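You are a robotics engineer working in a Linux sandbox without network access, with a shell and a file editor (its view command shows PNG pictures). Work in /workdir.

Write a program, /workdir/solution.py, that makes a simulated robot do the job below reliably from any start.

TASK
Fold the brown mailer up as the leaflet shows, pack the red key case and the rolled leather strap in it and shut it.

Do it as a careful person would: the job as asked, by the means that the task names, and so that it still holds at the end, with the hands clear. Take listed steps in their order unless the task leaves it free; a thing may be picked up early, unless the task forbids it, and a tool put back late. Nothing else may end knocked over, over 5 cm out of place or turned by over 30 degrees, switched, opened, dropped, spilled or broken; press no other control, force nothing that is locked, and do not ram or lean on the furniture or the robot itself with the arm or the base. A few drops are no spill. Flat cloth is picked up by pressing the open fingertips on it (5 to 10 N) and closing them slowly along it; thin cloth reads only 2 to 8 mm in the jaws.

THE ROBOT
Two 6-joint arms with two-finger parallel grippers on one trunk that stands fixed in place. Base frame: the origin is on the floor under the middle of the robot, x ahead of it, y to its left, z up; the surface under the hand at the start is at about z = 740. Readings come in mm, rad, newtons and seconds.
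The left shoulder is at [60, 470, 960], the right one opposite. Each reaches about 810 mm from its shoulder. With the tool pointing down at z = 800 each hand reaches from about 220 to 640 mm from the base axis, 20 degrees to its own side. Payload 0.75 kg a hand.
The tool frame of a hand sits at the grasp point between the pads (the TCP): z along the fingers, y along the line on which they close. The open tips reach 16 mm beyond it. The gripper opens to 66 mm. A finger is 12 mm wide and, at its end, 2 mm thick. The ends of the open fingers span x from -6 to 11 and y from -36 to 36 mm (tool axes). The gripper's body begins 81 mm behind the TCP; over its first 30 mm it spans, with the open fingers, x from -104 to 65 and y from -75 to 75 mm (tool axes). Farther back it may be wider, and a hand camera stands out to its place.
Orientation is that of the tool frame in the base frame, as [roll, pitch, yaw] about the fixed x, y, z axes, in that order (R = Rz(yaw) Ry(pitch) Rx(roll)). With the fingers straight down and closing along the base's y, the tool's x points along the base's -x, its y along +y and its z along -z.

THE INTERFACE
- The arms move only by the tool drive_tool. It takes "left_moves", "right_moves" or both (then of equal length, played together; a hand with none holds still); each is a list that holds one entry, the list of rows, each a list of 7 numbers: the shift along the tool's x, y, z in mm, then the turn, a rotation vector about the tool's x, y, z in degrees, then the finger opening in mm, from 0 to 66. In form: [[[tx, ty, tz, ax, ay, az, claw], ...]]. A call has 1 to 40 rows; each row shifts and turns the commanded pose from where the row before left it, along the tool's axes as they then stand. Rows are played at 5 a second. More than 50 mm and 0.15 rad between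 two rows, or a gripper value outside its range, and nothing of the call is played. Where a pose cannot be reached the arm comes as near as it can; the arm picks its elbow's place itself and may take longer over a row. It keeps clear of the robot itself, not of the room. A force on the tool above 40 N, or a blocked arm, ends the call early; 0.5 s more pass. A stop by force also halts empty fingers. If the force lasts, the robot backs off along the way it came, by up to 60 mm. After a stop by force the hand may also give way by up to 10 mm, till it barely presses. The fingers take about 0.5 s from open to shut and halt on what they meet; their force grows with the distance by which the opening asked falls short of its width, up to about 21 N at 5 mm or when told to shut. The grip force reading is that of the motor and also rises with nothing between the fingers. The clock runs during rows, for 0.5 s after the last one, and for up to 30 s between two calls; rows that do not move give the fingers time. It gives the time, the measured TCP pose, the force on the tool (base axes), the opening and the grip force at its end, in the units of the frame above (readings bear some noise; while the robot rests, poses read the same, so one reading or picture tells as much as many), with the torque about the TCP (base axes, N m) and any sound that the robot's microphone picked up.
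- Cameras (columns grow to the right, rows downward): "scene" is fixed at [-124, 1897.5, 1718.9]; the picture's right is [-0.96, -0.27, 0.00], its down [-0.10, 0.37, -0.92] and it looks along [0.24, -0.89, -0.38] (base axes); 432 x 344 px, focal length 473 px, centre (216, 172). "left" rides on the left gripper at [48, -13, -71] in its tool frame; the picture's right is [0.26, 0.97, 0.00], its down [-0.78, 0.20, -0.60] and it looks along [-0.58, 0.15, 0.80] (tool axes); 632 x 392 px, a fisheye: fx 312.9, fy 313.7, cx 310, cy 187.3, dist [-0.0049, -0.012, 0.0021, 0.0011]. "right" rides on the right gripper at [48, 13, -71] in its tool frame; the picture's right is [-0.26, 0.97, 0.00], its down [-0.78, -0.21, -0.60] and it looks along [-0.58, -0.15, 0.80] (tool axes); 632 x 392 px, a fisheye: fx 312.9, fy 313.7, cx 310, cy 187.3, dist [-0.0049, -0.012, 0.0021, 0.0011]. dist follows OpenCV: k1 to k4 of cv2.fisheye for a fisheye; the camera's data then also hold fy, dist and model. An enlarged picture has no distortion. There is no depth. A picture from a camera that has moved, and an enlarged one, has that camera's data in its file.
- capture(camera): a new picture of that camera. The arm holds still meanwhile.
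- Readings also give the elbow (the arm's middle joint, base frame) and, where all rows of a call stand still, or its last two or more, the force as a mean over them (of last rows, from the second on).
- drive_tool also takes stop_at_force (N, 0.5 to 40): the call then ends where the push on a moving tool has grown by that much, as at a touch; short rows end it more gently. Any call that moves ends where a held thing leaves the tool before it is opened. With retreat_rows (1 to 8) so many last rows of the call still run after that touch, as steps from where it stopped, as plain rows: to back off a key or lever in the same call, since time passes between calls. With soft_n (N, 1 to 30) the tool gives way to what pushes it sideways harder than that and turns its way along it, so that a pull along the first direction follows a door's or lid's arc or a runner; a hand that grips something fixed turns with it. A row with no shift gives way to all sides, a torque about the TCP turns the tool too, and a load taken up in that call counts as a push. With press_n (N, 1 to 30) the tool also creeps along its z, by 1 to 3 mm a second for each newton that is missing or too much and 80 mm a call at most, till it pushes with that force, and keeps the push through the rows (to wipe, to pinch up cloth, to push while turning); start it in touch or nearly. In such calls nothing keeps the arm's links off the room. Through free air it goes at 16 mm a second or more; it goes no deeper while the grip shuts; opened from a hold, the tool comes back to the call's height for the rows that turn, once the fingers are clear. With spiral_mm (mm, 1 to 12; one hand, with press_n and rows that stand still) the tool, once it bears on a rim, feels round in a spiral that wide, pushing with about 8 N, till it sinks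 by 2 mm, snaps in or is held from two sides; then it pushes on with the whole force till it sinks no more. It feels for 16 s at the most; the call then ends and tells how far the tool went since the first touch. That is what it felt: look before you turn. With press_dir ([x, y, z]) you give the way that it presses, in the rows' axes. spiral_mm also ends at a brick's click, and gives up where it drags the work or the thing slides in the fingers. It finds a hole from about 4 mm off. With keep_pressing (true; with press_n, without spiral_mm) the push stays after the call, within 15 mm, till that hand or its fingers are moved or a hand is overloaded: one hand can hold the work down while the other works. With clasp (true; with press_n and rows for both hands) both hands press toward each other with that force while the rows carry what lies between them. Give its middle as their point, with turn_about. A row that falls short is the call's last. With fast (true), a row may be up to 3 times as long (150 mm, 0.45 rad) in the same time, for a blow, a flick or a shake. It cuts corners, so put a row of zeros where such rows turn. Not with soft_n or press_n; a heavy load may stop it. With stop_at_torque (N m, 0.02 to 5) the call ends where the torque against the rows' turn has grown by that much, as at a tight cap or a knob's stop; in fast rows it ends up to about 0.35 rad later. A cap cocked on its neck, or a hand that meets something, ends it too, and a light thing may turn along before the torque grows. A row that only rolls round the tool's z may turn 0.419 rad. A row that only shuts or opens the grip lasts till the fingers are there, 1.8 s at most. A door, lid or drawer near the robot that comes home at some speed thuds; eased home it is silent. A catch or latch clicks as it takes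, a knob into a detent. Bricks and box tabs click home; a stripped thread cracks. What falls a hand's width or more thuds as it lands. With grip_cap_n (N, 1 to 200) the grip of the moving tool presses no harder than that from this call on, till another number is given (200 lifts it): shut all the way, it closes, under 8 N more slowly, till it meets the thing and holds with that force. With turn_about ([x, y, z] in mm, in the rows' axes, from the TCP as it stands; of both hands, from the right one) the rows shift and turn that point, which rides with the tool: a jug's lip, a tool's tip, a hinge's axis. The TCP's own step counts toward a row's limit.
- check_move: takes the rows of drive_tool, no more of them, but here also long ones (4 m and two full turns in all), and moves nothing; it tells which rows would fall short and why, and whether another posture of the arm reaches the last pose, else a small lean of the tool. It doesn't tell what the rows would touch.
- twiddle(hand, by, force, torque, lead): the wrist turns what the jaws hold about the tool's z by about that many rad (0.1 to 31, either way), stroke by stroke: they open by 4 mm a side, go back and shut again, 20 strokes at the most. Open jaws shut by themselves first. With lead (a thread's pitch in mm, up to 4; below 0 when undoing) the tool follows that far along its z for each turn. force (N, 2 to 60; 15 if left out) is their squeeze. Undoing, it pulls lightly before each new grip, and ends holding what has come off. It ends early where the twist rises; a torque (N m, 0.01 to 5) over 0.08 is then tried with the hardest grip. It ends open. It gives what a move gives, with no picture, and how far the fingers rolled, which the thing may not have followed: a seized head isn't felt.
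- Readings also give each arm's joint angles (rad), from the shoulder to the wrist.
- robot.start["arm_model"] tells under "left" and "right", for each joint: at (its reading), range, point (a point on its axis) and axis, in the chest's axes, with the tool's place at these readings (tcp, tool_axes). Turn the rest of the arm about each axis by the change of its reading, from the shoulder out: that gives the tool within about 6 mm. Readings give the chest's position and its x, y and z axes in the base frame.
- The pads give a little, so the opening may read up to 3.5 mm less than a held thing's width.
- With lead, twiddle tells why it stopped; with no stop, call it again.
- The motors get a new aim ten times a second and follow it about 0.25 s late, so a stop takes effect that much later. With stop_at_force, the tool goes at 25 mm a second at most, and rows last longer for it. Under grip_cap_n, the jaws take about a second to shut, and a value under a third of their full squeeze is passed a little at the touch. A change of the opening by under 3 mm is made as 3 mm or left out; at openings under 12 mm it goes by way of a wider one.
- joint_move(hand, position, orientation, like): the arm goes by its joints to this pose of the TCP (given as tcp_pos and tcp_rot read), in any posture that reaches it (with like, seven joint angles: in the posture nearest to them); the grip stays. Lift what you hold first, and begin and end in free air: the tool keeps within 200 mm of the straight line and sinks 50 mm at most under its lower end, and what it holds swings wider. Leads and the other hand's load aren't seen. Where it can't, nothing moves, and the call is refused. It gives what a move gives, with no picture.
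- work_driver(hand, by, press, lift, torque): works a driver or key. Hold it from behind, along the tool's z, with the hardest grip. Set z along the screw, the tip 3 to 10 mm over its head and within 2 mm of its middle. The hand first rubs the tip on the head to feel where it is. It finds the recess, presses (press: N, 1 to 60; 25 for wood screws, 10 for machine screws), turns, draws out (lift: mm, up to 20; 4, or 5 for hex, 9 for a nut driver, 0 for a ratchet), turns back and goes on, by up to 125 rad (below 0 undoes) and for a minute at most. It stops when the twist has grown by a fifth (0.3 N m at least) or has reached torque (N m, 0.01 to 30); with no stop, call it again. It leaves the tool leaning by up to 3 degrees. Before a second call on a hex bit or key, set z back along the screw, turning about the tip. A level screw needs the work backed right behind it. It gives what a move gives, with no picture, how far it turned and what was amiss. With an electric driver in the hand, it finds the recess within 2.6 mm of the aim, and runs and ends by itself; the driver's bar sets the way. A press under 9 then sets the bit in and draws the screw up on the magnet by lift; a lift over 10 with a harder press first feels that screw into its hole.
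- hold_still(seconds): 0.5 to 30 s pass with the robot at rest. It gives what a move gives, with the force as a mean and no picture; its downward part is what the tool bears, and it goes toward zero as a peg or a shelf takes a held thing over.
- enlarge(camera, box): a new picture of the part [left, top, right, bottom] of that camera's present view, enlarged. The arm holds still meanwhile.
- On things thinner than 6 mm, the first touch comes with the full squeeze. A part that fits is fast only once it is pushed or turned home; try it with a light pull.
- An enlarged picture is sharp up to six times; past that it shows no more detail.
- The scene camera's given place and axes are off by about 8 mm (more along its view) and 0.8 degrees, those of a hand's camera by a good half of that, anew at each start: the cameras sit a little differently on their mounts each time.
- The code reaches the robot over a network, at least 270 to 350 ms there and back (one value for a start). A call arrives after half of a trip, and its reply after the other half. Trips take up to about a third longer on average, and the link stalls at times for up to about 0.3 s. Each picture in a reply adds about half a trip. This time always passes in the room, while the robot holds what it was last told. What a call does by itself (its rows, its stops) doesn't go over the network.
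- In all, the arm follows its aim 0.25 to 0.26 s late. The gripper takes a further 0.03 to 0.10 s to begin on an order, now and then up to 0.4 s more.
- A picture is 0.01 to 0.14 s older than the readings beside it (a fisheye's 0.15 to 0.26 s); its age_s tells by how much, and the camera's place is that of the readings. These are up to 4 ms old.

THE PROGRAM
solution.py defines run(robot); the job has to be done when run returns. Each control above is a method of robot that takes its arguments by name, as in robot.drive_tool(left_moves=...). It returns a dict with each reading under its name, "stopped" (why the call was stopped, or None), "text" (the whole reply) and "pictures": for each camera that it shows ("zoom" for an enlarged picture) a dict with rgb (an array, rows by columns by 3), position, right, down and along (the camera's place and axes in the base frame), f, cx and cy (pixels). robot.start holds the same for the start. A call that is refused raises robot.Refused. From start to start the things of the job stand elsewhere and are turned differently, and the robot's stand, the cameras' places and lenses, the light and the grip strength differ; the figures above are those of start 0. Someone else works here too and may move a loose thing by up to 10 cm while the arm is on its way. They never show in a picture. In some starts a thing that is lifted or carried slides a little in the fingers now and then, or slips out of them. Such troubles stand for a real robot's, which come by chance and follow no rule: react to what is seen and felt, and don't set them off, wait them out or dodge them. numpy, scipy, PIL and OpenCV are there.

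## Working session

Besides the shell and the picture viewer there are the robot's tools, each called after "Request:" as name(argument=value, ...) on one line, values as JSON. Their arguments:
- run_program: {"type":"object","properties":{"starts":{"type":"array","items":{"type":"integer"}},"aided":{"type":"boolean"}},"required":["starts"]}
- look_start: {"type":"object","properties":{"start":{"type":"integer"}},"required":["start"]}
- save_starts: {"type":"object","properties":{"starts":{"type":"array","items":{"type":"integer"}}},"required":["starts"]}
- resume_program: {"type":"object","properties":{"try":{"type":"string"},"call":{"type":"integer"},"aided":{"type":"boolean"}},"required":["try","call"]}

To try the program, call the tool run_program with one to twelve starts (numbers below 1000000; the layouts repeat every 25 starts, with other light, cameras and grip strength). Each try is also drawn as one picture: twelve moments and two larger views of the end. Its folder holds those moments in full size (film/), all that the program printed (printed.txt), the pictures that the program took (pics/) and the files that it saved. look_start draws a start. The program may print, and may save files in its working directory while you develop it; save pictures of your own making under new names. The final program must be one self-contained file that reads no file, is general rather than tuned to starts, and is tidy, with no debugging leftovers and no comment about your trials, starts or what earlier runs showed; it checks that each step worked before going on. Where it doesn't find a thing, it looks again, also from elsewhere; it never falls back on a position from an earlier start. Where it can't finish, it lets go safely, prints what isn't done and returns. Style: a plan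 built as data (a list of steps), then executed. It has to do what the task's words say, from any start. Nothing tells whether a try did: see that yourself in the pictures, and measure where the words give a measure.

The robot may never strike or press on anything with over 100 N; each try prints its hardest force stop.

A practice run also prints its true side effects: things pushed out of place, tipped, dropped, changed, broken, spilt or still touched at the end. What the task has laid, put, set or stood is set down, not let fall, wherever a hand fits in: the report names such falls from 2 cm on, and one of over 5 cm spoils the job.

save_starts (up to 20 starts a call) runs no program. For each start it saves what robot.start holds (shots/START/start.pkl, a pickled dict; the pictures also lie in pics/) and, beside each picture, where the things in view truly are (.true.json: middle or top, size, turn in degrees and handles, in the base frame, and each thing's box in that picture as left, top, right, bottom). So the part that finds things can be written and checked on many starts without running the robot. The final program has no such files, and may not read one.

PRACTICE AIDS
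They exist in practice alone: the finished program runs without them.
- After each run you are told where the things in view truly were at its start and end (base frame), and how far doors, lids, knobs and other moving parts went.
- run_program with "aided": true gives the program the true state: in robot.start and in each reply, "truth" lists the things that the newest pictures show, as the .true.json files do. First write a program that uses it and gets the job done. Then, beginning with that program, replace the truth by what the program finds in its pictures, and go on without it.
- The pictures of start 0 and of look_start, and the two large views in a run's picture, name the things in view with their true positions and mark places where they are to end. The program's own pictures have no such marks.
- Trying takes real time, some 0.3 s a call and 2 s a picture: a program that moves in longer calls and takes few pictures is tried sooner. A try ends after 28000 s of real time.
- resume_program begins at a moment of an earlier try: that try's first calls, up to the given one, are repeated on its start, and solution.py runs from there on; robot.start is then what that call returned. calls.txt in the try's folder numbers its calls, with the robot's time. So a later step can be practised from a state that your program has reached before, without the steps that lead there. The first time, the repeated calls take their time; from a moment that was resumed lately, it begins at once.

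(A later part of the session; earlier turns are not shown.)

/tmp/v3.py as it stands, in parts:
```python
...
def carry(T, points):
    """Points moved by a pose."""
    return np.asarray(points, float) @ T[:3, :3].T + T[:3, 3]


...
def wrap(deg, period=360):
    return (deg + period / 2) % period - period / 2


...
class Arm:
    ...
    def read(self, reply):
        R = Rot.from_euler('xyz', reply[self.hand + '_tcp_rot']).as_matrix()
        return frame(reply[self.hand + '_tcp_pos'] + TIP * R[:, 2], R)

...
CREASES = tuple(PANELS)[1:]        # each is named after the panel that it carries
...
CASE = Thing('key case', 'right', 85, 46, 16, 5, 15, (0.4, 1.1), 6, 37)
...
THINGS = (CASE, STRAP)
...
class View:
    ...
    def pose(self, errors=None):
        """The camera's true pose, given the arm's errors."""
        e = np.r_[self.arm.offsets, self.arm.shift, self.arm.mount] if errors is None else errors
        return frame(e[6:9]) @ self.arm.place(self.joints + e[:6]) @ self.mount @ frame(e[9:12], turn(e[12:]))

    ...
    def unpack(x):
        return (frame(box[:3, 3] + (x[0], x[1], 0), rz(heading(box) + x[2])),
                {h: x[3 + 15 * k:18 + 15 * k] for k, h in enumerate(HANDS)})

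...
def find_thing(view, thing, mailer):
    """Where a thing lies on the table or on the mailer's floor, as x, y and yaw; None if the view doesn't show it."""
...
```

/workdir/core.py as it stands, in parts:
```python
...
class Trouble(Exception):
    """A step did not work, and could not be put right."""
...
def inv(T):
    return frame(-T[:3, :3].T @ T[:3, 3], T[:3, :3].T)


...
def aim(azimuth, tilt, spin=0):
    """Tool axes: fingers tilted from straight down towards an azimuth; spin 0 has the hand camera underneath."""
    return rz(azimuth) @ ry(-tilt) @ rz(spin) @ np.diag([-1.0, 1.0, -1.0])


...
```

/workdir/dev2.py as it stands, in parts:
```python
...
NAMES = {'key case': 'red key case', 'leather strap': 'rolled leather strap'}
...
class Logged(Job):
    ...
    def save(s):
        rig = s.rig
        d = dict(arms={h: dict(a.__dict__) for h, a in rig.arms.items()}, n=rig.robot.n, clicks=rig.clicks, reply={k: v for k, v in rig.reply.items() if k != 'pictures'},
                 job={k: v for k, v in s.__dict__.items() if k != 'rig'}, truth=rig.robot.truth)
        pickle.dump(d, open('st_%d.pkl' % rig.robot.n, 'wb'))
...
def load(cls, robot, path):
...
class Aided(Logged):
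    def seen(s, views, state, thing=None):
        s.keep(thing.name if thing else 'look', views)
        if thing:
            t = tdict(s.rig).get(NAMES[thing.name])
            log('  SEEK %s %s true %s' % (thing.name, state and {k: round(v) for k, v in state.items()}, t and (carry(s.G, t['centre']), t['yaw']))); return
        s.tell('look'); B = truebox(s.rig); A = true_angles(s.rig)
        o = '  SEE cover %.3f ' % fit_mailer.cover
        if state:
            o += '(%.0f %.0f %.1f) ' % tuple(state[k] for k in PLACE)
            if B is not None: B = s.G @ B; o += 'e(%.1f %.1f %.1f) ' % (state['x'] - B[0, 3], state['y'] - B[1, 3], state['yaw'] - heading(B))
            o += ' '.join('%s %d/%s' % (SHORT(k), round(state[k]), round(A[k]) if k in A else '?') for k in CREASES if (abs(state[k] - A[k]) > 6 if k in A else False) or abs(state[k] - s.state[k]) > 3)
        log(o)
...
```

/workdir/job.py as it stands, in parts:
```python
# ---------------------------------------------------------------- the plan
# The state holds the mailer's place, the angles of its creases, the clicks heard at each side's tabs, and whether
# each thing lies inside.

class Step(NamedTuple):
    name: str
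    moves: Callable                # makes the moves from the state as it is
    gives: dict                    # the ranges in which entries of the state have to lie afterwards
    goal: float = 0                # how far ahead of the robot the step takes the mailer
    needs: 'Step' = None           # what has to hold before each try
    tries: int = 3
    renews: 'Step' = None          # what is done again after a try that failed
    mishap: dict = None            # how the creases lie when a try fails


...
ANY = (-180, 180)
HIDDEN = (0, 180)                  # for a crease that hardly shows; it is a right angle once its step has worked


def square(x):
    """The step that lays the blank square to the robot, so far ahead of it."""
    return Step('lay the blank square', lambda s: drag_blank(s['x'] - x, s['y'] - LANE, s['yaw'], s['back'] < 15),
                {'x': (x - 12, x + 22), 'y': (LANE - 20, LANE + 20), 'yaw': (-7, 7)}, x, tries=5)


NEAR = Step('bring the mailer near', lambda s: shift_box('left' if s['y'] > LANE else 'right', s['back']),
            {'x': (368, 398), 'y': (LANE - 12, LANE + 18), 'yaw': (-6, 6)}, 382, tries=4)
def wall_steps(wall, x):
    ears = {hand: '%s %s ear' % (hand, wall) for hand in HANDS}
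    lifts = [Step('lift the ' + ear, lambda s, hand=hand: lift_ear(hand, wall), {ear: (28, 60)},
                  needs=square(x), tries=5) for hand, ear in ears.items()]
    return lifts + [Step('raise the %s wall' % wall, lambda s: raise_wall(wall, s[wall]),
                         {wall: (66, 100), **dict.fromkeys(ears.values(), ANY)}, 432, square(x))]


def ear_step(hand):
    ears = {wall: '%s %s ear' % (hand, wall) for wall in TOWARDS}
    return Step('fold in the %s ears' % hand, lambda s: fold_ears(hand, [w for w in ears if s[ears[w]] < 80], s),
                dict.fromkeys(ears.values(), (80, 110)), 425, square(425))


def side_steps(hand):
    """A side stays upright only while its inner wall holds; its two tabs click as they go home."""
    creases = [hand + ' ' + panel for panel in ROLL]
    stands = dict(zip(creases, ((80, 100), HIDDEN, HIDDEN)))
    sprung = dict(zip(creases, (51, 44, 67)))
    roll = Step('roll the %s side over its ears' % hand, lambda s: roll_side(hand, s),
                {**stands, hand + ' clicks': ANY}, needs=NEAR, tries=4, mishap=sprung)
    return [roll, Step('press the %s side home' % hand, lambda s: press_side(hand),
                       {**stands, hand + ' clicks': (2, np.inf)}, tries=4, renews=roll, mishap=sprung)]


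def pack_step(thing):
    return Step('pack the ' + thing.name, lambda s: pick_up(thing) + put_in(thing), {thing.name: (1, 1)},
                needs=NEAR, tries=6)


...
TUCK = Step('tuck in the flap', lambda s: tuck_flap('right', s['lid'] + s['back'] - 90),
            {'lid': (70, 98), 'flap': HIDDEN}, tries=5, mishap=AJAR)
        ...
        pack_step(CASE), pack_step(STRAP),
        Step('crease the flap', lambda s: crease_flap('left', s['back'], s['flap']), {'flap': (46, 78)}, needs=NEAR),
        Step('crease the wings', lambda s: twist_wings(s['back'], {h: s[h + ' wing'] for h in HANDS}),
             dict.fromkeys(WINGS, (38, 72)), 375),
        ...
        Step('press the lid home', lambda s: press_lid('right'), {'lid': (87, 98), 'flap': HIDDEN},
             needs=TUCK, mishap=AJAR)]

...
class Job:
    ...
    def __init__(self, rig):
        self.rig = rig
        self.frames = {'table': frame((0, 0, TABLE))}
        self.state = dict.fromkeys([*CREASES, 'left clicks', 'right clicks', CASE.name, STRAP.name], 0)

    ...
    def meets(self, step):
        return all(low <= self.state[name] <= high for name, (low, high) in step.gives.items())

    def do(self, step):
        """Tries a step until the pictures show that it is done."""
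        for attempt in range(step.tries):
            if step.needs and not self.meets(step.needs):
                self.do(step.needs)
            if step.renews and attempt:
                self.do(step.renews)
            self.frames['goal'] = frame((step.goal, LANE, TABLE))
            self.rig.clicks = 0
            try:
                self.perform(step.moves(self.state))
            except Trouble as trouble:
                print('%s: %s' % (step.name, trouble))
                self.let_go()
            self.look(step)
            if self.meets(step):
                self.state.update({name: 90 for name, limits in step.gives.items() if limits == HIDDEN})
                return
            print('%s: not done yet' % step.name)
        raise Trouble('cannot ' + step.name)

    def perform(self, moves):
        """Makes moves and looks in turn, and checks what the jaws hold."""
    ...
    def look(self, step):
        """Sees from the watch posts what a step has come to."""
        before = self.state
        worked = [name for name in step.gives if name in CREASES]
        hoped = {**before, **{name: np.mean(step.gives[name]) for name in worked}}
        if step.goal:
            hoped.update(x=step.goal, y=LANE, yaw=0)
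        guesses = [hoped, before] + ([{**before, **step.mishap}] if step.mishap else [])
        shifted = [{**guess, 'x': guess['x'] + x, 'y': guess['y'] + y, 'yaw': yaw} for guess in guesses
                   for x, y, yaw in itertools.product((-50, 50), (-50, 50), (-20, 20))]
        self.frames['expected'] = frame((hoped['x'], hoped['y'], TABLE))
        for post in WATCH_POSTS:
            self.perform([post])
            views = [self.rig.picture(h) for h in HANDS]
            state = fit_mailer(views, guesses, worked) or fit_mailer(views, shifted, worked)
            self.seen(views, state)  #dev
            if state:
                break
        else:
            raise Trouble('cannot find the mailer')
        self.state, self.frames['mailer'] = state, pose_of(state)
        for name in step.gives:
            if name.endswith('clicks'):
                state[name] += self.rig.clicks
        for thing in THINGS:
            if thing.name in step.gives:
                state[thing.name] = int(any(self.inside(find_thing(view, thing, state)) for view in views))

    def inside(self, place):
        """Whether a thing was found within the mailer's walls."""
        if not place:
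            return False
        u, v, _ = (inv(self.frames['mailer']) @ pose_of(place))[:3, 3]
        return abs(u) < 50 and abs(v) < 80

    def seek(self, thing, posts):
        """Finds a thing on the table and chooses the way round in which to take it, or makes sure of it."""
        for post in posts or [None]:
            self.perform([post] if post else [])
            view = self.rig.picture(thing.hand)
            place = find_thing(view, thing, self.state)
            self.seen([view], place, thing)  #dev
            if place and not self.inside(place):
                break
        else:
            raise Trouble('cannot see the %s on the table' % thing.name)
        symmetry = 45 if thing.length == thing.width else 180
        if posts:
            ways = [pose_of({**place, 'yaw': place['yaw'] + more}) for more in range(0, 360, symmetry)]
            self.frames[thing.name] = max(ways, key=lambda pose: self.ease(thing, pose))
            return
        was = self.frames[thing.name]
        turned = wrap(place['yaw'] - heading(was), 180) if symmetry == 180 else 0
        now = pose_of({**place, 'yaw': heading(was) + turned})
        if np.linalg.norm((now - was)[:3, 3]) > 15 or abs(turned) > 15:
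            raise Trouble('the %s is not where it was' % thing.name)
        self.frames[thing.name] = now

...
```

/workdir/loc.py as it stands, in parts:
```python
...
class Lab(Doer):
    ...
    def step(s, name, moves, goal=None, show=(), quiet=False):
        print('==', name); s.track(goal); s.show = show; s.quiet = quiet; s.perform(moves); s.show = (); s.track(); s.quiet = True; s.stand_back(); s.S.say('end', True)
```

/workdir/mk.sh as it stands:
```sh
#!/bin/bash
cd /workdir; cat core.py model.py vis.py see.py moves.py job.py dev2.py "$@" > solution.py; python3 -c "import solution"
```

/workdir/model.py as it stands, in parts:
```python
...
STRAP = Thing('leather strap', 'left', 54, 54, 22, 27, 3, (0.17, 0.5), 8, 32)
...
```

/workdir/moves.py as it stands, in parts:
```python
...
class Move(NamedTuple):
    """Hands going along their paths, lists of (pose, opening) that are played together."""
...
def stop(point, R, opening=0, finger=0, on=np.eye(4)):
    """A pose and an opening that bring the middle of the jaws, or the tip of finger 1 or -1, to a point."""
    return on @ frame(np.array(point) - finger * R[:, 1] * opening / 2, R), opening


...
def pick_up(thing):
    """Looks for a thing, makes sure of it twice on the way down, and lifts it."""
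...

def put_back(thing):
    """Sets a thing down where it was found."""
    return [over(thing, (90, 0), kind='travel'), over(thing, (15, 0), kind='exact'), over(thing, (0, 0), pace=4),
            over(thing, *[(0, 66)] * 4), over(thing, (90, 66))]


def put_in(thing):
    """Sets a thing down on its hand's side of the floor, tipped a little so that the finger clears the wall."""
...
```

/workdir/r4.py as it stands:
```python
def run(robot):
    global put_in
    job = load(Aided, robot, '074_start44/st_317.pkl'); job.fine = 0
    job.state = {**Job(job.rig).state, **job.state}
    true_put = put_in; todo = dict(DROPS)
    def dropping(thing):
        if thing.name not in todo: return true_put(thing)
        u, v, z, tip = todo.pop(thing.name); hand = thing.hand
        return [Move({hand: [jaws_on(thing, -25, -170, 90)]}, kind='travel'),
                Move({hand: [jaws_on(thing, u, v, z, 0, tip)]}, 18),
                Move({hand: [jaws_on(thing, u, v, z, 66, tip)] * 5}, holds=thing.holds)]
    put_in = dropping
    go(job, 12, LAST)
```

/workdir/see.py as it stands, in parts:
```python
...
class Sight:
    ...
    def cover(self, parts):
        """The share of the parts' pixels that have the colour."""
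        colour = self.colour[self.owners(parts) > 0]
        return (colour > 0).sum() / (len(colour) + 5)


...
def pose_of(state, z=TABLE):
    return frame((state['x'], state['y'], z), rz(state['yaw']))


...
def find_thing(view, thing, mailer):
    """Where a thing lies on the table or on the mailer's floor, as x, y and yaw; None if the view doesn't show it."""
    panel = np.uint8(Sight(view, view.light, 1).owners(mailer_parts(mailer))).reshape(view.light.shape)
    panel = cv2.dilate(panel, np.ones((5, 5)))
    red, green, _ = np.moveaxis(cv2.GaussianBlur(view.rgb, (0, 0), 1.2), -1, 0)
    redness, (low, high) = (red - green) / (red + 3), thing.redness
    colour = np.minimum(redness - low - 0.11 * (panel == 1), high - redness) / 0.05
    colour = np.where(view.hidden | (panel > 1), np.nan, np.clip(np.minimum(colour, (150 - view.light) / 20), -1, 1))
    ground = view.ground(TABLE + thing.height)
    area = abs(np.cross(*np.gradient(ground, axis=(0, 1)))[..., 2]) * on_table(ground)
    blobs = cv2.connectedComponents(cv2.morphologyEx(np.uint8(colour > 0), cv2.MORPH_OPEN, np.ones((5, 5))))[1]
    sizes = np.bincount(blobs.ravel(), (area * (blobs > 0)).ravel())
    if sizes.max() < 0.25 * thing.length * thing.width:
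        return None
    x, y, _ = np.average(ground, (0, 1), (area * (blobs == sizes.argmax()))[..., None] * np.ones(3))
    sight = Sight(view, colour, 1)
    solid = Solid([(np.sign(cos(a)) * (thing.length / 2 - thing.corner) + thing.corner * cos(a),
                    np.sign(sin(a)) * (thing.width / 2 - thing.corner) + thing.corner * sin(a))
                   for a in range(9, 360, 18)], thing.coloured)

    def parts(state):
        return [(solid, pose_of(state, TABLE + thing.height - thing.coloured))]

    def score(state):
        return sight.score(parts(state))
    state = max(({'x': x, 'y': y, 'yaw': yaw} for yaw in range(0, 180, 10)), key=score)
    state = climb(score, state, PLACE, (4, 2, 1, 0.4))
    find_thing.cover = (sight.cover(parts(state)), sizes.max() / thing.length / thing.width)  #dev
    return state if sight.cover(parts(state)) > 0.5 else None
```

Request:
resume_program(try="074_start44", call=317, aided=true)

```text
start 44: the program ran to its end; ended at 889 s after 56 calls; force stops 0; side effects: order case was dropped, not set down; red key case was let fall 8 cm into its place; picture: runs/079_start44/film.png
truly, at the start (base frame, mm): brown mailer middle [385.0, -118.0, 741.0], turned -116.0 degrees; red key case middle [390.0, -359.0, 748.0], turned 15.0 degrees; brown mailer inside top [389.0, -120.0, 743.0], turned -116.0 degrees; rolled leather strap middle [370.0, 283.0, 751.0], turned -90.0 degrees; brown mailer left front ear middle [356.0, 16.0, 741.0], turned to -0.0 degrees (shut 90.0, open 0.0); brown mailer left outer wall middle [437.0, -10.0, 741.0], turned to -0.0 degrees (shut 90.0, open 0.0); brown mailer left wall top middle [452.0, 21.0, 741.0], turned to 0.0 degrees (shut 90.0, open 0.0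); brown mailer left inner wall middle [467.0, 52.0, 741.0], turned to 0.0 degrees (shut 90.0, open 0.0); brown mailer front wall middle [308.0, -81.0, 741.0], turned to 0.0 degrees (shut 90.0, open 0.0); brown mailer right inner wall middle [303.0, -289.0, 741.0], turned to 0.0 degrees (shut 90.0, open 0.0); brown mailer left back ear middle [508.0, -57.0, 741.0], turned to 0.0 degrees (shut 90.0, open 0.0); brown mailer right wall top middle [318.0, -258.0, 741.0], turned to 0.0 degrees (shut 90.0, open 0.0); brown mailer right back ear middle [414.0, -253.0, 741.0], turned to 0.0 degrees (shut 90.0, open 0.0); brown mailer right outer wall middle [333.0, -226.0, 741.0], turned to -0.0 degrees (shut 90.0, open 0.0); brown mailer right lid wing middle [495.0, -282.0, 741.0], turned to 0.0 degrees (shut 90.0, open 0.0); brown mailer back wall middle [462.0, -155.0, 741.0], turned to -0.0 degrees (shut 90.0, open 0.0)
truly, at the end (base frame, mm): brown mailer middle [380.0, -18.0, 741.0], turned -90.0 degrees; red key case middle [358.0, -139.0, 748.0], turned -179.0 degrees; brown mailer inside top [384.0, -18.0, 743.0], turned -90.0 degrees; rolled leather strap middle [370.0, 283.0, 751.0], turned -90.0 degrees; brown mailer left lid wing middle [435.0, 82.0, 857.0], turned to 1.4 degrees (shut 90.0, open 0.0); brown mailer left wall top middle [380.0, 67.0, 804.0], turned to 92.5 degrees (shut 90.0, open 0.0); brown mailer right lid wing middle [435.0, -118.0, 857.0], turned to 0.7 degrees (shut 90.0, open 0.0); brown mailer right wall top middle [379.0, -103.0, 804.0], turned to 93.6 degrees (shut 90.0, open 0.0); brown mailer left outer wall middle [380.0, 71.0, 773.0], turned to 89.6 degrees (shut 90.0, open 0.0); brown mailer right outer wall middle [379.0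, -106.0, 773.0], turned to 89.6 degrees (shut 90.0, open 0.0); brown mailer left inner wall middle [380.0, 63.0, 773.0], turned to 86.9 degrees (shut 90.0, open 0.0); brown mailer right inner wall middle [379.0, -99.0, 773.0], turned to 85.8 degrees (shut 90.0, open 0.0); brown mailer tuck flap middle [437.0, -18.0, 937.0], turned to -0.0 degrees (shut 90.0, open 0.0); brown mailer front wall middle [325.0, -18.0, 773.0], turned to 89.3 degrees (shut 90.0, open 0.0); brown mailer lid middle [435.0, -18.0, 857.0], turned to -0.7 degrees (shut 90.0, open 0.0); brown mailer back wall middle [434.0, -18.0, 773.0], turned to 89.4 degrees (shut 90.0, open 0.0)
truly, parts that move: brown mailer left front ear turns from 90 (shut) to 0 (open) degrees: -0 at the start, -36.7 to 172 on the way, 89.5 at the end; brown mailer left outer wall turns from 90 (shut) to 0 (open) degrees: -0 at the start, -0 to 90.5 on the way, 89.6 at the end; brown mailer left wall top turns from 90 (shut) to 0 (open) degrees: 0 at the start, 0 to 94.1 on the way, 92.5 at the end; brown mailer left inner wall turns from 90 (shut) to 0 (open) degrees: 0 at the start, 0 to 111 on the way, 86.9 at the end; brown mailer front wall turns from 90 (shut) to 0 (open) degrees: 0 at the start, 0 to 149.5 on the way, 89.3 at the end; brown mailer right inner wall turns from 90 (shut) to 0 (open) degrees: 0 at the start, -0.1 to 108 on the way, 85.8 at the end; brown mailer left back ear turns from 90 (shut) to 0 (open) degrees: 0 at the start, -37.1 to 172 on the way, 89.5 at the end; brown mailer right wall top turns from 90 (shut) to 0 (open) degrees: 0 at the start, -0.1 to 99.2 on the way, 93.6 at the end
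pack the key case: the right jaws read 65.9 mm
  let go at s12 329
  after s12 {'key case': 0}
pack the key case: not done yet
pack the key case: the key case is not where it was
  let go at s12 337
  after s12 {'key case': 0}
pack the key case: not done yet
pack the key case: the key case is not where it was
  let go at s12 345
  after s12 {'key case': 0}
pack the key case: not done yet
pack the key case: the key case is not where it was
  let go at s12 353
  after s12 {'key case': 0}
pack the key case: not done yet
pack the key case: the key case is not where it was
  let go at s12 361
  after s12 {'key case': 0}
pack the key case: not done yet
pack the key case: the key case is not where it was
  let go at s12 369
  after s12 {'key case': 0}
pack the key case: not done yet
  let go at s12 373
GAVE UP at 12 cannot pack the key case
```

```bash
cd /workdir; head -50 runs/079_start44/log.txt | cut -c1-200; ls runs/079_start44/pics | grep png | tr '\n' ' '
```

```text
== 12 pack the key case (call 317)
[318 747s] s12 0t  |r e(-1 0 1) F(-7 -3 -2) w65.8
  SEEK key case {'x': 395, 'y': -355, 'yaw': 14} true (array([ 392.5, -355. ,  748. ]), 15.0)
[320 750s] s12 1t  |r e(1 0 1) F(-6 -1 2) w65.8
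  SEEK key case {'x': 395, 'y': -355, 'yaw': 15} true (array([ 392.5, -355. ,  748. ]), 15.0)
[322 753s] s12 3e  |r e(-1 -1 0) F(3 0 4) w65.8
  SEEK key case {'x': 395, 'y': -355, 'yaw': 15} true (array([ 392.5, -355. ,  748. ]), 15.0)
[324 756s] s12 5p  |r e(-3 0 0) F(-3 -1 4) w65.8
[325 758s] s12 6p  case(390 -357 8)y15t0 |r e(-2 1 -1) F(-4 0 4) w45.1
[326 760s] s12 7p  case(391 -358 48)y15t0 |r e(-1 -1 0) F(0 1 -6) w45.1
[327 766s] s12 8t  case(355 -189 98)y-180t0 |r e(0 -2 0) F(6 7 -3) w45.1
[328 768s] s12 9p  case(358 -139 98)y-180t1 |r e(-2 0 0) F(-4 -8 0) w45.1
[329 770s] s12 10p  case(358 -139 8)y-179t0 |r e(-2 0 0) F(-1 -3 2) w65.9
  LET GO
[330 773s] let go 
[331 778s] s12 0t  |l e(3 0 3) F(1 0 0) w65.9 |r e(-1 -1 1) F(4 4 0) w65.9
[333 778s] look 
  SEE cover 0.981 (381 -14 0.2) e(-1.1 0.4 0.2) Ltop 80/92 Linner 95/87 Rinner 92/86
  BAD {'key case': 0}
[334 783s] s12 0t  |r e(0 -2 2) F(-7 -2 -3) w65.9
  SEEK key case {'x': 344, 'y': -112, 'yaw': 87} true (array([ 360.5, -135. ,  748. ]), -179.0)
[336 790s] s12 1t  |r e(-1 -1 1) F(-5 -5 2) w65.9
  SEEK key case {'x': 361, 'y': -133, 'yaw': 1} true (array([ 360.5, -135. ,  748. ]), -179.0)
  LET GO
[338 793s] let go 
[339 800s] s12 0t  |l e(4 0 3) F(0 -1 -2) w65.9 |r e(0 -1 1) F(6 4 1) w65.9
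[341 800s] look 
  SEE cover 0.981 (382 -14 0.2) e(-0.7 0.4 0.2) Ltop 80/92 Linner 95/87 Rinner 92/86
  BAD {'key case': 0}
[342 805s] s12 0t  |r e(0 -2 0) F(-7 -3 -3) w65.9
  SEEK key case {'x': 345, 'y': -112, 'yaw': 86} true (array([ 360.5, -135. ,  748. ]), -179.0)
[344 812s] s12 1t  |r e(0 -1 0) F(-6 -6 2) w65.9
  SEEK key case {'x': 362, 'y': -133, 'yaw': 1} true (array([ 360.5, -135. ,  748. ]), -179.0)
  LET GO
[346 816s] let go 
[347 822s] s12 0t  |l e(3 0 3) F(0 0 0) w65.9 |r e(0 0 2) F(4 5 0) w65.9
[349 822s] look 
  SEE cover 0.979 (381 -14 0.2) e(-1.1 0.4 0.2) Ltop 80/92 Linner 95/87 Rinner 92/86
  BAD {'key case': 0}
[350 827s] s12 0t  |r e(0 0 0) F(-6 -2 -3) w65.9
  SEEK key case {'x': 344, 'y': -112, 'yaw': 86} true (array([ 360.5, -135. ,  748. ]), -179.0)
[352 834s] s12 1t  |r e(1 -1 1) F(-6 -6 2) w65.9
  SEEK key case {'x': 361, 'y': -133, 'yaw': 1} true (array([ 360.5, -135. ,  748. ]), -179.0)
  LET GO
[354 837s] let go 
[355 844s] s12 0t  |l e(3 0 3) F(1 -1 -1) w65.9 |r e(0 -1 3) F(5 5 1) w65.9
[357 844s] look 
  SEE cover 0.979 (381 -13 -0.0) e(-1.1 0.8 -0.0) Ltop 80/92 Linner 95/87 Rinner 92/86
  BAD {'key case': 0}
[358 848s] s12 0t  |r e(0 -2 0) F(-6 -3 -2) w65.9
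364_right.png 367_right.png 369_right.png 371_right.png 380_left.png 381_right.png 383_right.png 386_right.png 389_left.png 390_right.png 392_right.png 394_right.png 397_left.png 398_right.png 400_right.png 403_right.png 406_left.png 407_right.png 409_right.png 411_right.png 414_left.png 415_right.png 417_right.png 420_right.png 423_left.png 424_right.png 
```

```bash
cd /workdir && cat > mont.py <<'EOF'
import sys
from PIL import Image, ImageDraw
d = sys.argv[1]; n = sys.argv[2:]
W, H = 420, 260
m = Image.new('RGB', (W * 3, H * ((len(n) + 2) // 3)))
for i, k in enumerate(n):
    im = Image.open('runs/%s/pics/%s.png' % (d, k)).convert('RGB').resize((W, H))
    ImageDraw.Draw(im).text((4, 4), k, fill=(255, 255, 0)); m.paste(im, ((i % 3) * W, (i // 3) * H))
m.save('/tmp/m.png')
EOF
python3 mont.py 079_start44 380_left 381_right 383_right 386_right; cat vis.py | sed -n 1,110p
```

```text
# ---------------------------------------------------------------- pictures

def camera_mount(hand):
    """The pose of a hand's camera, seen from the fingertips."""
    s = SIDE[hand]
    right, along = np.array([0.2564 * s, 0.9666, 0]), np.array([-0.5767, 0.153 * s, 0.8025])
    R = Rot.from_matrix(np.column_stack([right, np.cross(along, right), along])).as_matrix()
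    return frame((48, -12.7 * s, -71.3 - TIP), R)


def on_table(points):
    """Which points lie over the part of the table that the hands reach."""
    x, y = points[..., 0], points[..., 1]
    return (170 < x) & (x < 630) & (-590 < y) & (y < 490)


class View:
    """A picture of a hand camera, with its colours set right by the grey of the table."""

    def __init__(self, picture, arm):
        self.lens = picture
        self.arm = arm
        self.mount = camera_mount(arm.hand)
        axes = np.column_stack([picture[k] for k in ('right', 'down', 'along')])
        read = frame(picture['position'], Rot.from_matrix(axes).as_matrix()) @ inv(self.mount)
        self.joints = arm.solve(read, arm.joints)
        rgb = cv2.GaussianBlur(picture['rgb'].astype(np.float32), (0, 0), 0.7) + 1
        self.rays = self.directions(np.stack(np.meshgrid(*map(np.arange, rgb.shape[1::-1])), -1))
        bright = rgb.mean(-1) > 0.6 * np.percentile(rgb.mean(-1), 85)
        table = rgb[bright & on_table(self.ground(TABLE))]
        warmth = table[:, 0] / table[:, 2]
        self.rgb = rgb * (160 / np.median(table[warmth <= np.percentile(warmth, 40)], 0))
        red, green, blue = np.moveaxis(self.rgb, -1, 0)
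        self.light = self.rgb.mean(-1)
        dark = ((self.light < 62) & (red - blue < 9)).astype(np.uint8)
        self.hidden = cv2.dilate(cv2.morphologyEx(dark, cv2.MORPH_OPEN, np.ones((7, 7))), np.ones((5, 5))) > 0
        self.warm = np.where(self.hidden, np.nan, red - blue)
        self.card = np.clip((self.warm - np.interp(self.light, (40, 100, 165, 255), (9, 18, 22, 80))) / 8, -1, 1)

    def pose(self, errors=None):
        """The camera's true pose, given the arm's errors."""
        e = np.r_[self.arm.offsets, self.arm.shift, self.arm.mount] if errors is None else errors
        return frame(e[6:9]) @ self.arm.place(self.joints + e[:6]) @ self.mount @ frame(e[9:12], turn(e[12:]))

    def pixels(self, X):
        """Projects points given in the camera's frame."""
        c = self.lens
        r = np.hypot(X[..., 0], X[..., 1]) + 1e-9
        a = np.arctan2(r, X[..., 2])
        s = a * np.polyval([*c['dist'][::-1], 1], a * a) / r
        return np.stack([c['cx'] + c['f'] * X[..., 0] * s, c['cy'] + c['fy'] * X[..., 1] * s], -1)

    def directions(self, pixels):
        """The rays of pixels, in the camera's frame."""
        c = self.lens
        xy = (pixels - (c['cx'], c['cy'])) / (c['f'], c['fy'])
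        r = np.linalg.norm(xy, axis=-1, keepdims=True) + 1e-9
        a = np.linspace(0, 1.6, 200)
        a = np.interp(r, a * np.polyval([*c['dist'][::-1], 1], a * a), a)
        return np.float32(np.concatenate([xy * np.sin(a) / r, np.cos(a)], -1))

    def ground(self, height):
        """Where each pixel's ray meets a level plane."""
        eye = self.pose()
        rays = self.rays @ eye[:3, :3].T
        return eye[:3, 3] + rays * ((height - eye[2, 3]) / np.minimum(rays[..., 2:], -0.01))


def sample(image, pixels):
    """An image's values at pixels; NaN outside it."""
    flat = pixels.reshape(-1, pixels.shape[-2], 2).astype(np.float32)
    out = cv2.remap(image, flat[..., 0], flat[..., 1], cv2.INTER_LINEAR, borderValue=[np.nan] * 3)
    return out.reshape(pixels.shape[:-1] + image.shape[2:])


def look_pose(hand, target, distance, R):
    """The hand's pose, with axes R, that shows the target just above the fingertips in its picture."""
    mount = camera_mount(hand)
    ray = mount[:3, :3] @ [0, -0.2, 0.98]
    return frame(target - R @ (mount[:3, 3] + distance * ray), R)


# ---------------------------------------------------------------- the flat blank

WORK_AREA = frame((350, -100, TABLE))       # the search for the blank spreads out from here
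# The left half of the blank's outline, where the table shows beside it
RIM = [[(-106, 0), (-107.5, 5.5), (-111.5, 9.5), (-117, 11), (-117, 86), (-115.5, 86), (-113, 110), (-99.5, 135),
        (-61, 135)],
       [(-55.3, 137), (-55.3, 152.5), (-51, 152.5), (-48.5, 219.8), (-39, 219.8)], [(-18, 219.8), (18, 219.8)],
       [(39, 219.8), (48.5, 219.8), (51, 152.5), (55.3, 152.5), (55.3, 137)],
       [(61, 135), (99.5, 135), (113, 110), (115, 92)],
       [(123, 92), (126, 98), (137, 112), (150, 123), (165, 131.5), (197, 131.5), (215.5, 78), (222.5, 78),
        (222.5, 72.5), (259, 72.5), (266.7, 71), (273.1, 66.6), (277.5, 60.2), (279, 52.5), (279, 0)]]


def rim_points():
    """Points all round the blank's outline, and the way outward at each."""
    points, normals = [], []
    for line in RIM:
        for a, b in zip(np.array(line[:-1], float), np.array(line[1:], float)):
            length = np.linalg.norm(b - a)
            n, t = max(1, int(length / 5)), (b - a) / length
            for p in a + np.outer((np.arange(n) + 0.5) / n, b - a):
                for s in (1, -1):
                    points.append([p[0], s * p[1], 3])
                    normals.append([-t[1], s * t[0], 0])
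    return np.array(points), np.array(normals)
```

View /tmp/m.png

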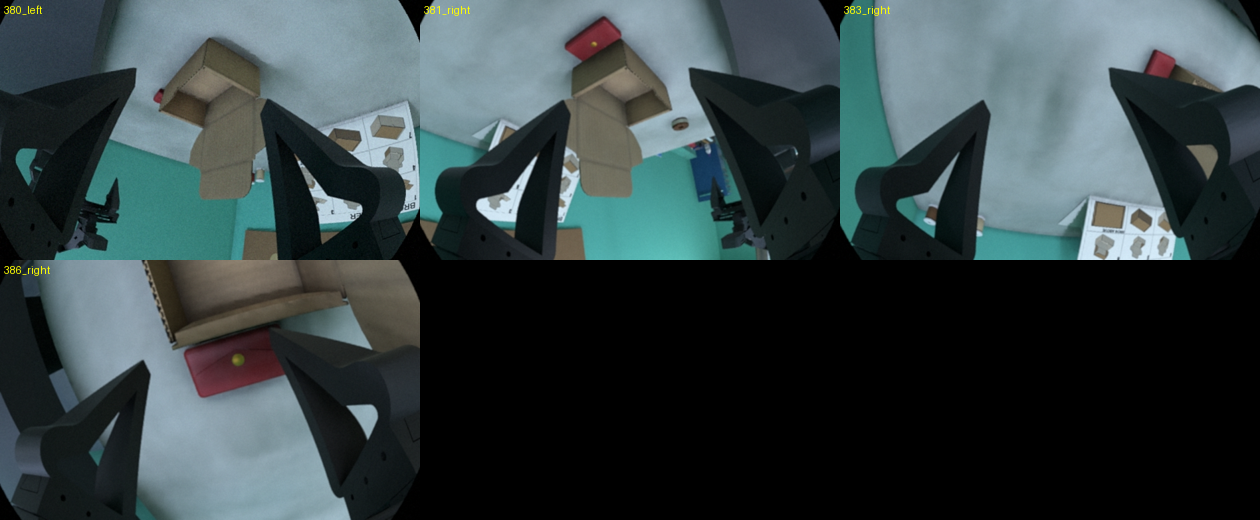

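```bash
cd /workdir && cat > sc.py <<'EOF'
DROPS = {'key case': (-6, -68, 86, 7), 'leather strap': (-12, -66, 86, 7)}; LAST = 18
EOF
./mk.sh sc.py r4.py
```

```text
(no output)
```

Request:
resume_program(try="074_start44", call=317, aided=true)

```text
start 44: the program ran to its end; ended at 1024 s after 122 calls; force stops 0; side effects: order case was dropped, not set down; order strap was dropped, not set down; red key case was let fall 8 cm into its place; rolled leather strap was let fall 9 cm into its place; picture: runs/080_start44/film.png
truly, at the start (base frame, mm): brown mailer middle [385.0, -118.0, 741.0], turned -116.0 degrees; red key case middle [390.0, -359.0, 748.0], turned 15.0 degrees; brown mailer inside top [389.0, -120.0, 743.0], turned -116.0 degrees; rolled leather strap middle [370.0, 283.0, 751.0], turned -90.0 degrees; brown mailer left front ear middle [356.0, 16.0, 741.0], turned to -0.0 degrees (shut 90.0, open 0.0); brown mailer left outer wall middle [437.0, -10.0, 741.0], turned to -0.0 degrees (shut 90.0, open 0.0); brown mailer left wall top middle [452.0, 21.0, 741.0], turned to 0.0 degrees (shut 90.0, open 0.0); brown mailer left inner wall middle [467.0, 52.0, 741.0], turned to 0.0 degrees (shut 90.0, open 0.0); brown mailer front wall middle [308.0, -81.0, 741.0], turned to 0.0 degrees (shut 90.0, open 0.0); brown mailer right inner wall middle [303.0, -289.0, 741.0], turned to 0.0 degrees (shut 90.0, open 0.0); brown mailer left back ear middle [508.0, -57.0, 741.0], turned to 0.0 degrees (shut 90.0, open 0.0); brown mailer right wall top middle [318.0, -258.0, 741.0], turned to 0.0 degrees (shut 90.0, open 0.0); brown mailer right back ear middle [414.0, -253.0, 741.0], turned to 0.0 degrees (shut 90.0,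 open 0.0); brown mailer right outer wall middle [333.0, -226.0, 741.0], turned to -0.0 degrees (shut 90.0, open 0.0); brown mailer right lid wing middle [495.0, -282.0, 741.0], turned to 0.0 degrees (shut 90.0, open 0.0); brown mailer back wall middle [462.0, -155.0, 741.0], turned to -0.0 degrees (shut 90.0, open 0.0)
truly, at the end (base frame, mm): brown mailer right wall top middle [374.0, -100.0, 804.0], turned to 93.3 degrees (shut 90.0, open 0.0); brown mailer left wall top middle [376.0, 71.0, 804.0], turned to 92.1 degrees (shut 90.0, open 0.0); brown mailer right outer wall middle [374.0, -103.0, 773.0], turned to 89.6 degrees (shut 90.0, open 0.0); brown mailer right lid wing middle [376.0, -91.0, 779.0], turned to 92.4 degrees (shut 90.0, open 0.0); brown mailer right inner wall middle [374.0, -96.0, 773.0], turned to 86.1 degrees (shut 90.0, open 0.0); brown mailer left outer wall middle [377.0, 74.0, 773.0], turned to 89.6 degrees (shut 90.0, open 0.0); brown mailer left lid wing middle [377.0, 61.0, 779.0], turned to 92.8 degrees (shut 90.0, open 0.0); brown mailer left inner wall middle [376.0, 67.0, 773.0], turned to 87.2 degrees (shut 90.0, open 0.0); brown mailer lid middle [376.0, -15.0, 802.0], turned to 91.2 degrees (shut 90.0, open 0.0); brown mailer front wall middle [321.0, -14.0, 773.0], turned to 89.3 degrees (shut 90.0, open 0.0)
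truly, parts that move: brown mailer left front ear turns from 90 (shut) to 0 (open) degrees: -0 at the start, -0 to -0 on the way, -0 at the end; brown mailer left outer wall turns from 90 (shut) to 0 (open) degrees: -0 at the start, -0 to 89.6 on the way, 89.6 at the end; brown mailer left wall top turns from 90 (shut) to 0 (open) degrees: 0 at the start, 0 to 92.5 on the way, 92.1 at the end; brown mailer left inner wall turns from 90 (shut) to 0 (open) degrees: 0 at the start, 0 to 87.2 on the way, 87.2 at the end; brown mailer front wall turns from 90 (shut) to 0 (open) degrees: 0 at the start, 0 to 89.6 on the way, 89.3 at the end; brown mailer right inner wall turns from 90 (shut) to 0 (open) degrees: 0 at the start, 0 to 86.1 on the way, 86.1 at the end; brown mailer left back ear turns from 90 (shut) to 0 (open) degrees: 0 at the start, 0 to 0 on the way, 0 at the end; brown mailer right wall top turns from 90 (shut) to 0 (open) degrees: 0 at the start, 0 to 93.6 on the way, 93.3 at the end
pack the key case: the right jaws read 65.9 mm
  let go at s12 329
pack the leather strap: the left jaws read 65.9 mm
  let go at s13 347
all done 1022
```

```bash
cd /workdir; grep -E "case\(|strap\(" runs/080_start44/log.txt | grep -v SEEK | cut -c1-150; ls runs/080_start44/pics | grep png | tr '\n' ' '
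```

```text
[326 760s] s12 7p  case(391 -357 48)y15t1 |r e(-1 0 0) F(-1 -1 -5) w45.1
[327 766s] s12 8t  case(354 -189 99)y179t1 |r e(-1 -2 0) F(4 6 -2) w45.1
[328 768s] s12 9p  case(373 -85 97)y179t7 |r e(-1 -1 0) F(-5 -9 0) w45.1
[329 771s] s12 10p  case(374 -65 11)y-178t180 |r e(-1 -1 1) F(-4 -9 1) w65.9
[343 800s] s13 7p  strap(372 283 51)y-89t0 |l e(2 0 1) F(0 0 -6) w53.3
[345 812s] s13 8t  strap(357 151 102)y11t0 |l e(2 0 1) F(-3 6 1) w53.3
[346 814s] s13 9p  strap(370 45 101)y11t7 |l e(1 -1 1) F(-6 10 0) w53.3
[347 816s] s13 10p box(379 -18 0)y0t0  strap(366 -13 14)y-26t180 |l e(1 -1 1) F(-2 5 0) w65.9
[360 848s] s14 5t box(381 -18 1)y0t0  strap(368 -14 14)y-26t180 |l e(0 -1 -2) F(-7 2 4) w40.0
[364 854s] s14 8p box(382 -18 1)y-1t0  case(376 -65 11)y-179t180 |l e(1 -2 -1) F(-5 5 2) w2.1
[365 860s] s14 9p box(383 -20 1)y-1t0 flap=116 Lwing=-14 lid=3 strap(370 -15 15)y-27t180 |l e(0 -2 3) F(-6 2 6) w2.1
[366 864s] s14 10p box(381 -19 1)y-1t0 flap=61 Lwing=-1 lid=1 strap(368 -14 15)y-27t180 |l e(1 -1 -1) F(-1 0 0) w1.9
[386 906s] s15 3p box(383 -18 0)y-2t0 Lwing=1 lid=-1 strap(370 -13 14)y-28t180 |l e(2 0 -1) F(-7 4 3) w1.9 |r e(-2 1 -2) F(-6 -4 3) w2.1
[387 909s] s15 4p box(374 -19 1)y-1t0 Lwing=45 Rwing=43 case(368 -66 11)y-179t180 strap(361 -15 14)y-27t180 |l e(1 1 -2) F(5 -4 -7) w2.1 |r e(0 -1 -2)
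[389 916s] s15 6p box(375 -17 1)y-2t0 Lwing=58 Rwing=42 case(367 -64 11)y180t180 strap(361 -13 14)y-28t180 |l e(1 2 -3) F(4 -6 -8) w2.1
[390 920s] s15 7p box(374 -16 1)y-3t0 Rwing=110 case(367 -62 12)y180t180 strap(361 -11 15)y-29t180 |r e(-4 0 -2) F(-3 -9 3) w2.1
[391 924s] s15 8p box(375 -19 1)y-1t0 Lwing=56 Rwing=54 case(369 -65 12)y-179t180 strap(362 -14 14)y-27t180 |r e(-1 0 -2) F(3 6 -9) w1.9
[405 952s] s16 2p box(384 -15 0)y-1t0 Lwing=152 Rwing=145 case(379 -62 11)y-178t180 strap(372 -10 14)y-27t180 |l e(7 8 -3) F(-7 7 5) w13.3 |r e(8 -6 0
[406 954s] s16 3p box(382 -15 1)y-1t0 Lwing=172 Rwing=172 case(377 -61 11)y-179t180 |l e(7 6 -2) F(-7 6 6) w4.6 |r e(7 -6 0) F(-6 -8 4) w5.0
[407 956s] s16 4p box(379 -15 0)y-1t0 Lwing=93 lid=0 Rwing=93 case(375 -62 11)y-179t180 strap(369 -10 14)y-28t180 |l e(0 0 -3) F(8 -5 -7) w35.5 |r e(1
[417 976s] s17 2p box(377 -15 0)y0t0  case(373 -62 11)y-178t180 strap(366 -10 14)y-27t180 |l e(2 1 2) F(-10 7 4) w0.0
[422 989s] s17 5p box(374 -13 0)y0t0 flap=132 lid=45 case(369 -61 11)y-178t180 strap(362 -8 14)y-27t180 |r e(2 3 10) F(2 4 5) w37.1
[423 991s] s17 6p box(377 -12 0)y-1t0 flap=129 lid=75 case(372 -60 11)y-179t180 strap(365 -7 14)y-27t180 |r e(-3 5 5) F(-2 2 6) w37.8
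[424 994s] s17 7p box(376 -13 0)y-1t0 flap=109 case(370 -61 11)y-179t180 |r e(0 4 4) F(-5 -7 4) w46.9
[425 998s] s17 8p box(376 -14 0)y-1t0 flap=91 lid=89 case(370 -63 11)y-179t180 strap(363 -9 14)y-27t180 |r e(2 1 5) F(1 3 6) w63.2
365_right.png 367_right.png 369_right.png 371_right.png 380_left.png 381_right.png 384_left.png 386_left.png 389_left.png 399_left.png 400_right.png 425_left.png 426_right.png 451_left.png 452_right.png 462_left.png 463_right.png 482_left.png 483_right.png 492_left.png 493_right.png 
```

```bash
cd /workdir && cat > whole.py <<'EOF'
import glob, sys
for f in 'core model vis see moves job dev2'.split(): exec(open(f + '.py').read())
for f in sorted(glob.glob('runs/069*/ds_*.pkl') + glob.glob('runs/074*/ds_*.pkl') + glob.glob('runs/079*/ds_*.pkl')):
    d = pickle.load(open(f, 'rb'))
    if d['tag'] not in NAMES: continue
    thing = [t for t in THINGS if t.name == d['tag']][0]
    v = unpack(d['views'][0]); st = {**dict.fromkeys(CREASES, 0), **d['measures']}
    if v.pose()[2, 3] < 990: continue
    find_thing.cover = (0, 0)
    p = find_thing(v, thing, st)
    t = {t['name']: t for t in d['truth']}.get(NAMES[thing.name])
    e = p and t and np.r_[np.array([p['x'], p['y']]) - carry(d['G'], t['centre'])[:2], wrap(p['yaw'] - t['yaw'], 180) * (thing is CASE)].round()
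    print(f[5:-4], thing.name[:3], np.round(find_thing.cover, 2).tolist(), e)
EOF
python3 whole.py 2>&1 | sort -k2,2 -k4,4 | awk '{printf "%s | ", $0; if (NR%2==0) print ""}'
```

```text
079_start44/ds_343 key [0.98, 0.42] [-16.  23.  85.] | 079_start44/ds_359 key [0.98, 0.43] [-16.  23.  86.] | 
079_start44/ds_335 key [0.97, 0.44] [-16.  23.  86.] | 079_start44/ds_351 key [0.97, 0.44] [-16.  23.  85.] | 
079_start44/ds_367 key [0.97, 0.44] [-16.  23.  86.] | 074_start66/ds_386 key [0.88, 0.51] [-3. -1. -1.] | 
069_start41/ds_337 key [0.88, 0.56] [-2. -1.  0.] | 074_start51/ds_321 key [0.92, 0.68] [-8.  2.  1.] | 
069_start32/ds_332 key [0.89, 0.84] [-3. -1.  0.] | 074_start54/ds_317 key [0.92, 0.84] [ 1. -2.  2.] | 
069_start27/ds_311 key [0.9, 0.88] [ 0. -0. -1.] | 074_start44/ds_319 key [0.87, 0.89] [ 3.  0. -2.] | 
074_start47/ds_307 key [0.89, 0.89] [-5.  1. -3.] | 074_start49/ds_308 key [0.89, 0.89] [ 1. -0.  2.] | 
079_start44/ds_319 key [0.86, 0.89] [ 2.  0. -1.] | 069_start25/ds_308 key [0.87, 0.91] [5. 1. 2.] | 
069_start30/ds_306 key [0.85, 0.91] [-3. -2. -1.] | 069_start38/ds_313 key [0.84, 0.91] [-1. -4. -0.] | 
069_start42/ds_303 key [0.83, 0.91] [ 2. -0.  1.] | 074_start48/ds_308 key [0.86, 0.91] [ 1. -1.  0.] | 
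069_start28/ds_312 key [0.86, 0.92] [ 1. -1.  2.] | 069_start40/ds_346 key [0.85, 0.92] [ 1. -1.  0.] | 
074_start46/ds_325 key [0.86, 0.92] [ 2. -0.  0.] | 069_start31/ds_320 key [0.86, 0.93] [ 0. -0. -1.] | 
069_start40/ds_357 key [0.83, 0.98] [ 1. -2.  1.] | 074_start43/ds_340 key [0.87, 0.9] [-3. -2.  2.] | 
074_start51/ds_317 key [0, 0] None | 074_start51/ds_319 key [0, 0] None | 
074_start51/ds_361 lea [0.99, 0.53] [ 3.  2. -0.] | 074_start51/ds_369 lea [0.98, 0.53] [ 2.  2. -0.] | 
074_start51/ds_377 lea [0.99, 0.53] [ 3.  2. -0.] | 074_start51/ds_353 lea [0.98, 0.55] [ 2.  2. -0.] | 
074_start51/ds_385 lea [0.98, 0.56] [ 3.  2. -0.] | 074_start51/ds_345 lea [0.95, 0.69] [ 3.  2. -0.] | 
069_start27/ds_334 lea [0.97, 0.71] [-2.  0. -0.] | 069_start28/ds_334 lea [0.97, 0.71] [-3.  2. -0.] | 
069_start32/ds_354 lea [0.96, 0.71] [-4.  2. -0.] | 074_start44/ds_340 lea [0.96, 0.71] [-4.  1. -0.] | 
074_start54/ds_339 lea [0.96, 0.71] [-8.  1. -0.] | 074_start43/ds_361 lea [0.97, 0.72] [-0.  2. -0.] | 
074_start46/ds_348 lea [0.97, 0.72] [-3.  0. -0.] | 069_start38/ds_334 lea [0.93, 0.73] [-1.  2. -0.] | 
069_start25/ds_331 lea [0.94, 0.74] [-5.  1.  0.] | 069_start30/ds_332 lea [0.94, 0.74] [-1.  1. -0.] | 
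069_start31/ds_343 lea [0.94, 0.74] [ 3.  1. -0.] | 074_start48/ds_331 lea [0.94, 0.74] [-0.  1. -0.] | 
069_start42/ds_326 lea [0.95, 0.75] [-2.  0. -0.] | 074_start47/ds_330 lea [0.95, 0.75] [ 7.  2. -0.] | 
074_start47/ds_338 lea [0.95, 0.75] [ 7.  2. -0.] | 074_start47/ds_346 lea [0.96, 0.75] [ 7.  2. -0.] | 
069_start40/ds_379 lea [0.96, 0.76] [-1.  1. -0.] | 074_start54/ds_350 lea [0.97, 0.77] [-8.  3. -0.] | 
074_start49/ds_332 lea [0.96, 0.7] [-5.  1. -0.] | 074_start66/ds_406 lea [0.95, 0.7] [-3.  1.  0.] | 
```

```bash
cd /workdir && mkdir -p old/v3src && cp core.py model.py vis.py see.py moves.py job.py main.py old/v3src/ && python3 - <<'EOF'
import re
def sub(f, a, b, n=1):
    t = open(f).read(); assert t.count(a) == n, (f, a, t.count(a)); open(f, 'w').write(t.replace(a, b))
sub('see.py', '''    """Where a thing lies on the table or on the mailer's floor, as x, y and yaw; None if the view doesn't show it."""''',
 '''    """Where a thing lies on the table or on the mailer's floor, as x, y and yaw, and how much of it is seen; None if
    the view doesn't show it."""''')
sub('see.py', '''    if sizes.max() < 0.25 * thing.length * thing.width:
        return None
''', '''    seen = sizes.max() / (thing.length * thing.width)
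    if seen < 0.25:
        return None
''')
sub('see.py', "    return state if sight.cover(parts(state)) > 0.5 else None", "    return {**state, 'seen': seen} if sight.cover(parts(state)) > 0.5 else None")
sub('moves.py', '''def put_back(thing):''', '''def draw_off(thing):
    """Fingertips press on a thing that lies too close by the mailer for the jaws, and draw it away."""
    def tips(out, z):
        return {thing.hand: [stop((0, -out, thing.height + z), aim(70, 28), 30)]}
    moves = [Move(tips(60, 120), kind='travel'), Move(tips(15, 35), kind='exact'), Move(tips(4, -4), 6),
             Move(tips(110, -4), 8), Move(tips(110, 15), 8), Move(tips(110, 120))]
    return [move._replace(on='stray') for move in moves]


def put_back(thing):''')
sub('job.py', '''# The state holds the mailer's place, the angles of its creases, the clicks heard at each side's tabs, and whether
# each thing lies inside.''', '''# The state holds the mailer's place, the angles of its creases, the clicks heard at each side's tabs, and where
# each thing lies.''')
sub('job.py', "    needs: 'Step' = None           # what has to hold before each try", "    needs: list = ()               # the steps whose results have to hold before each try")
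sub('job.py', "HIDDEN = (0, 180)                  # for a crease that hardly shows; it is a right angle once its step has worked\n",
 "HIDDEN = (0, 180)                  # for a crease that hardly shows; it is a right angle once its step has worked\nAWAY, BESIDE, INSIDE = range(3)    # where a thing lies with regard to the mailer\n")
sub('job.py', "needs=square(x), tries=5)", "needs=[square(x)], tries=5)")
sub('job.py', "432, square(x))]", "432, [square(x)])]")
sub('job.py', "425, square(425))", "425, [square(425)])")
sub('job.py', "needs=NEAR, tries=4, mishap=sprung)", "needs=[NEAR], tries=4, mishap=sprung)")
sub('job.py', "{'flap': (46, 78)}, needs=NEAR),", "{'flap': (46, 78)},\n             needs=[NEAR]),")
sub('job.py', "needs=TUCK,", "needs=[TUCK],")
sub('job.py', '''    return Step('pack the ' + thing.name, lambda s: pick_up(thing) + put_in(thing), {thing.name: (1, 1)},
                needs=NEAR, tries=6)''', '''    clear = Step('draw the %s off the mailer' % thing.name, lambda s: draw_off(thing), {thing.name: (AWAY, AWAY)},
                 tries=4)
    return Step('pack the ' + thing.name, lambda s: pick_up(thing) + put_in(thing), {thing.name: (INSIDE, INSIDE)},
                needs=[clear, NEAR], tries=6)''')
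sub('job.py', '''        self.state = dict.fromkeys([*CREASES, 'left clicks', 'right clicks', CASE.name, STRAP.name], 0)''',
 '''        self.state = {**dict.fromkeys([*CREASES, 'left clicks', 'right clicks'], 0), CASE.name: AWAY, STRAP.name: AWAY}''')
sub('job.py', '''            if step.needs and not self.meets(step.needs):
                self.do(step.needs)
''', '''            for need in step.needs:
                if not self.meets(need):
                    self.do(need)
''')
sub('job.py', '''                state[thing.name] = int(any(self.inside(find_thing(view, thing, state)) for view in views))

    def inside(self, place):
        """Whether a thing was found within the mailer's walls."""
        if not place:
            return False
        u, v, _ = (inv(self.frames['mailer']) @ pose_of(place))[:3, 3]
        return abs(u) < 50 and abs(v) < 80
''', '''                self.locate(thing, views)

    def locate(self, thing, views):
        """Takes note of where a thing lies with regard to the mailer."""
        places = [place for view in views if (place := find_thing(view, thing, self.state))]
        self.state[thing.name] = max(map(self.zone, places), default=AWAY)
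        if self.state[thing.name] == BESIDE:
            place = max(places, key=lambda place: (self.zone(place), place['seen']))
            self.frames['stray'] = pose_of({**place, 'yaw': 0})

    def zone(self, place):
        u, v = abs((inv(self.frames['mailer']) @ pose_of(place))[:2, 3])
        return INSIDE if u < 50 and v < 80 else BESIDE if u < 125 and v < 185 else AWAY
''')
sub('job.py', '''        for post in posts or [None]:
            self.perform([post] if post else [])
''', '''        places = []
        for post in posts or [None]:
            self.perform([post] if post else [])
''')
sub('job.py', '''            if place and not self.inside(place):
                break
        else:
            raise Trouble('cannot see the %s on the table' % thing.name)
''', '''            if place and self.zone(place) != INSIDE:
                places.append(place)
                if place['seen'] > 0.65:
                    break
        if not places:
            raise Trouble('cannot see the %s on the table' % thing.name)
        place = max(places, key=lambda place: place['seen'])
''')
EOF
sed -i "s/{k: round(v) for k, v in state.items()}, t and/{k: round(float(v), 2 if k == 'seen' else None) for k, v in state.items()}, t and/" dev2.py
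cat > sc.py <<'EOF'
DROPS = {'key case': (-20, -117, 90, 0), 'leather strap': (-10, -104, 90, 0)}; LAST = 13
EOF
./mk.sh sc.py r4.py; awk 'length>120' job.py moves.py see.py
```

```text
(no output)
```

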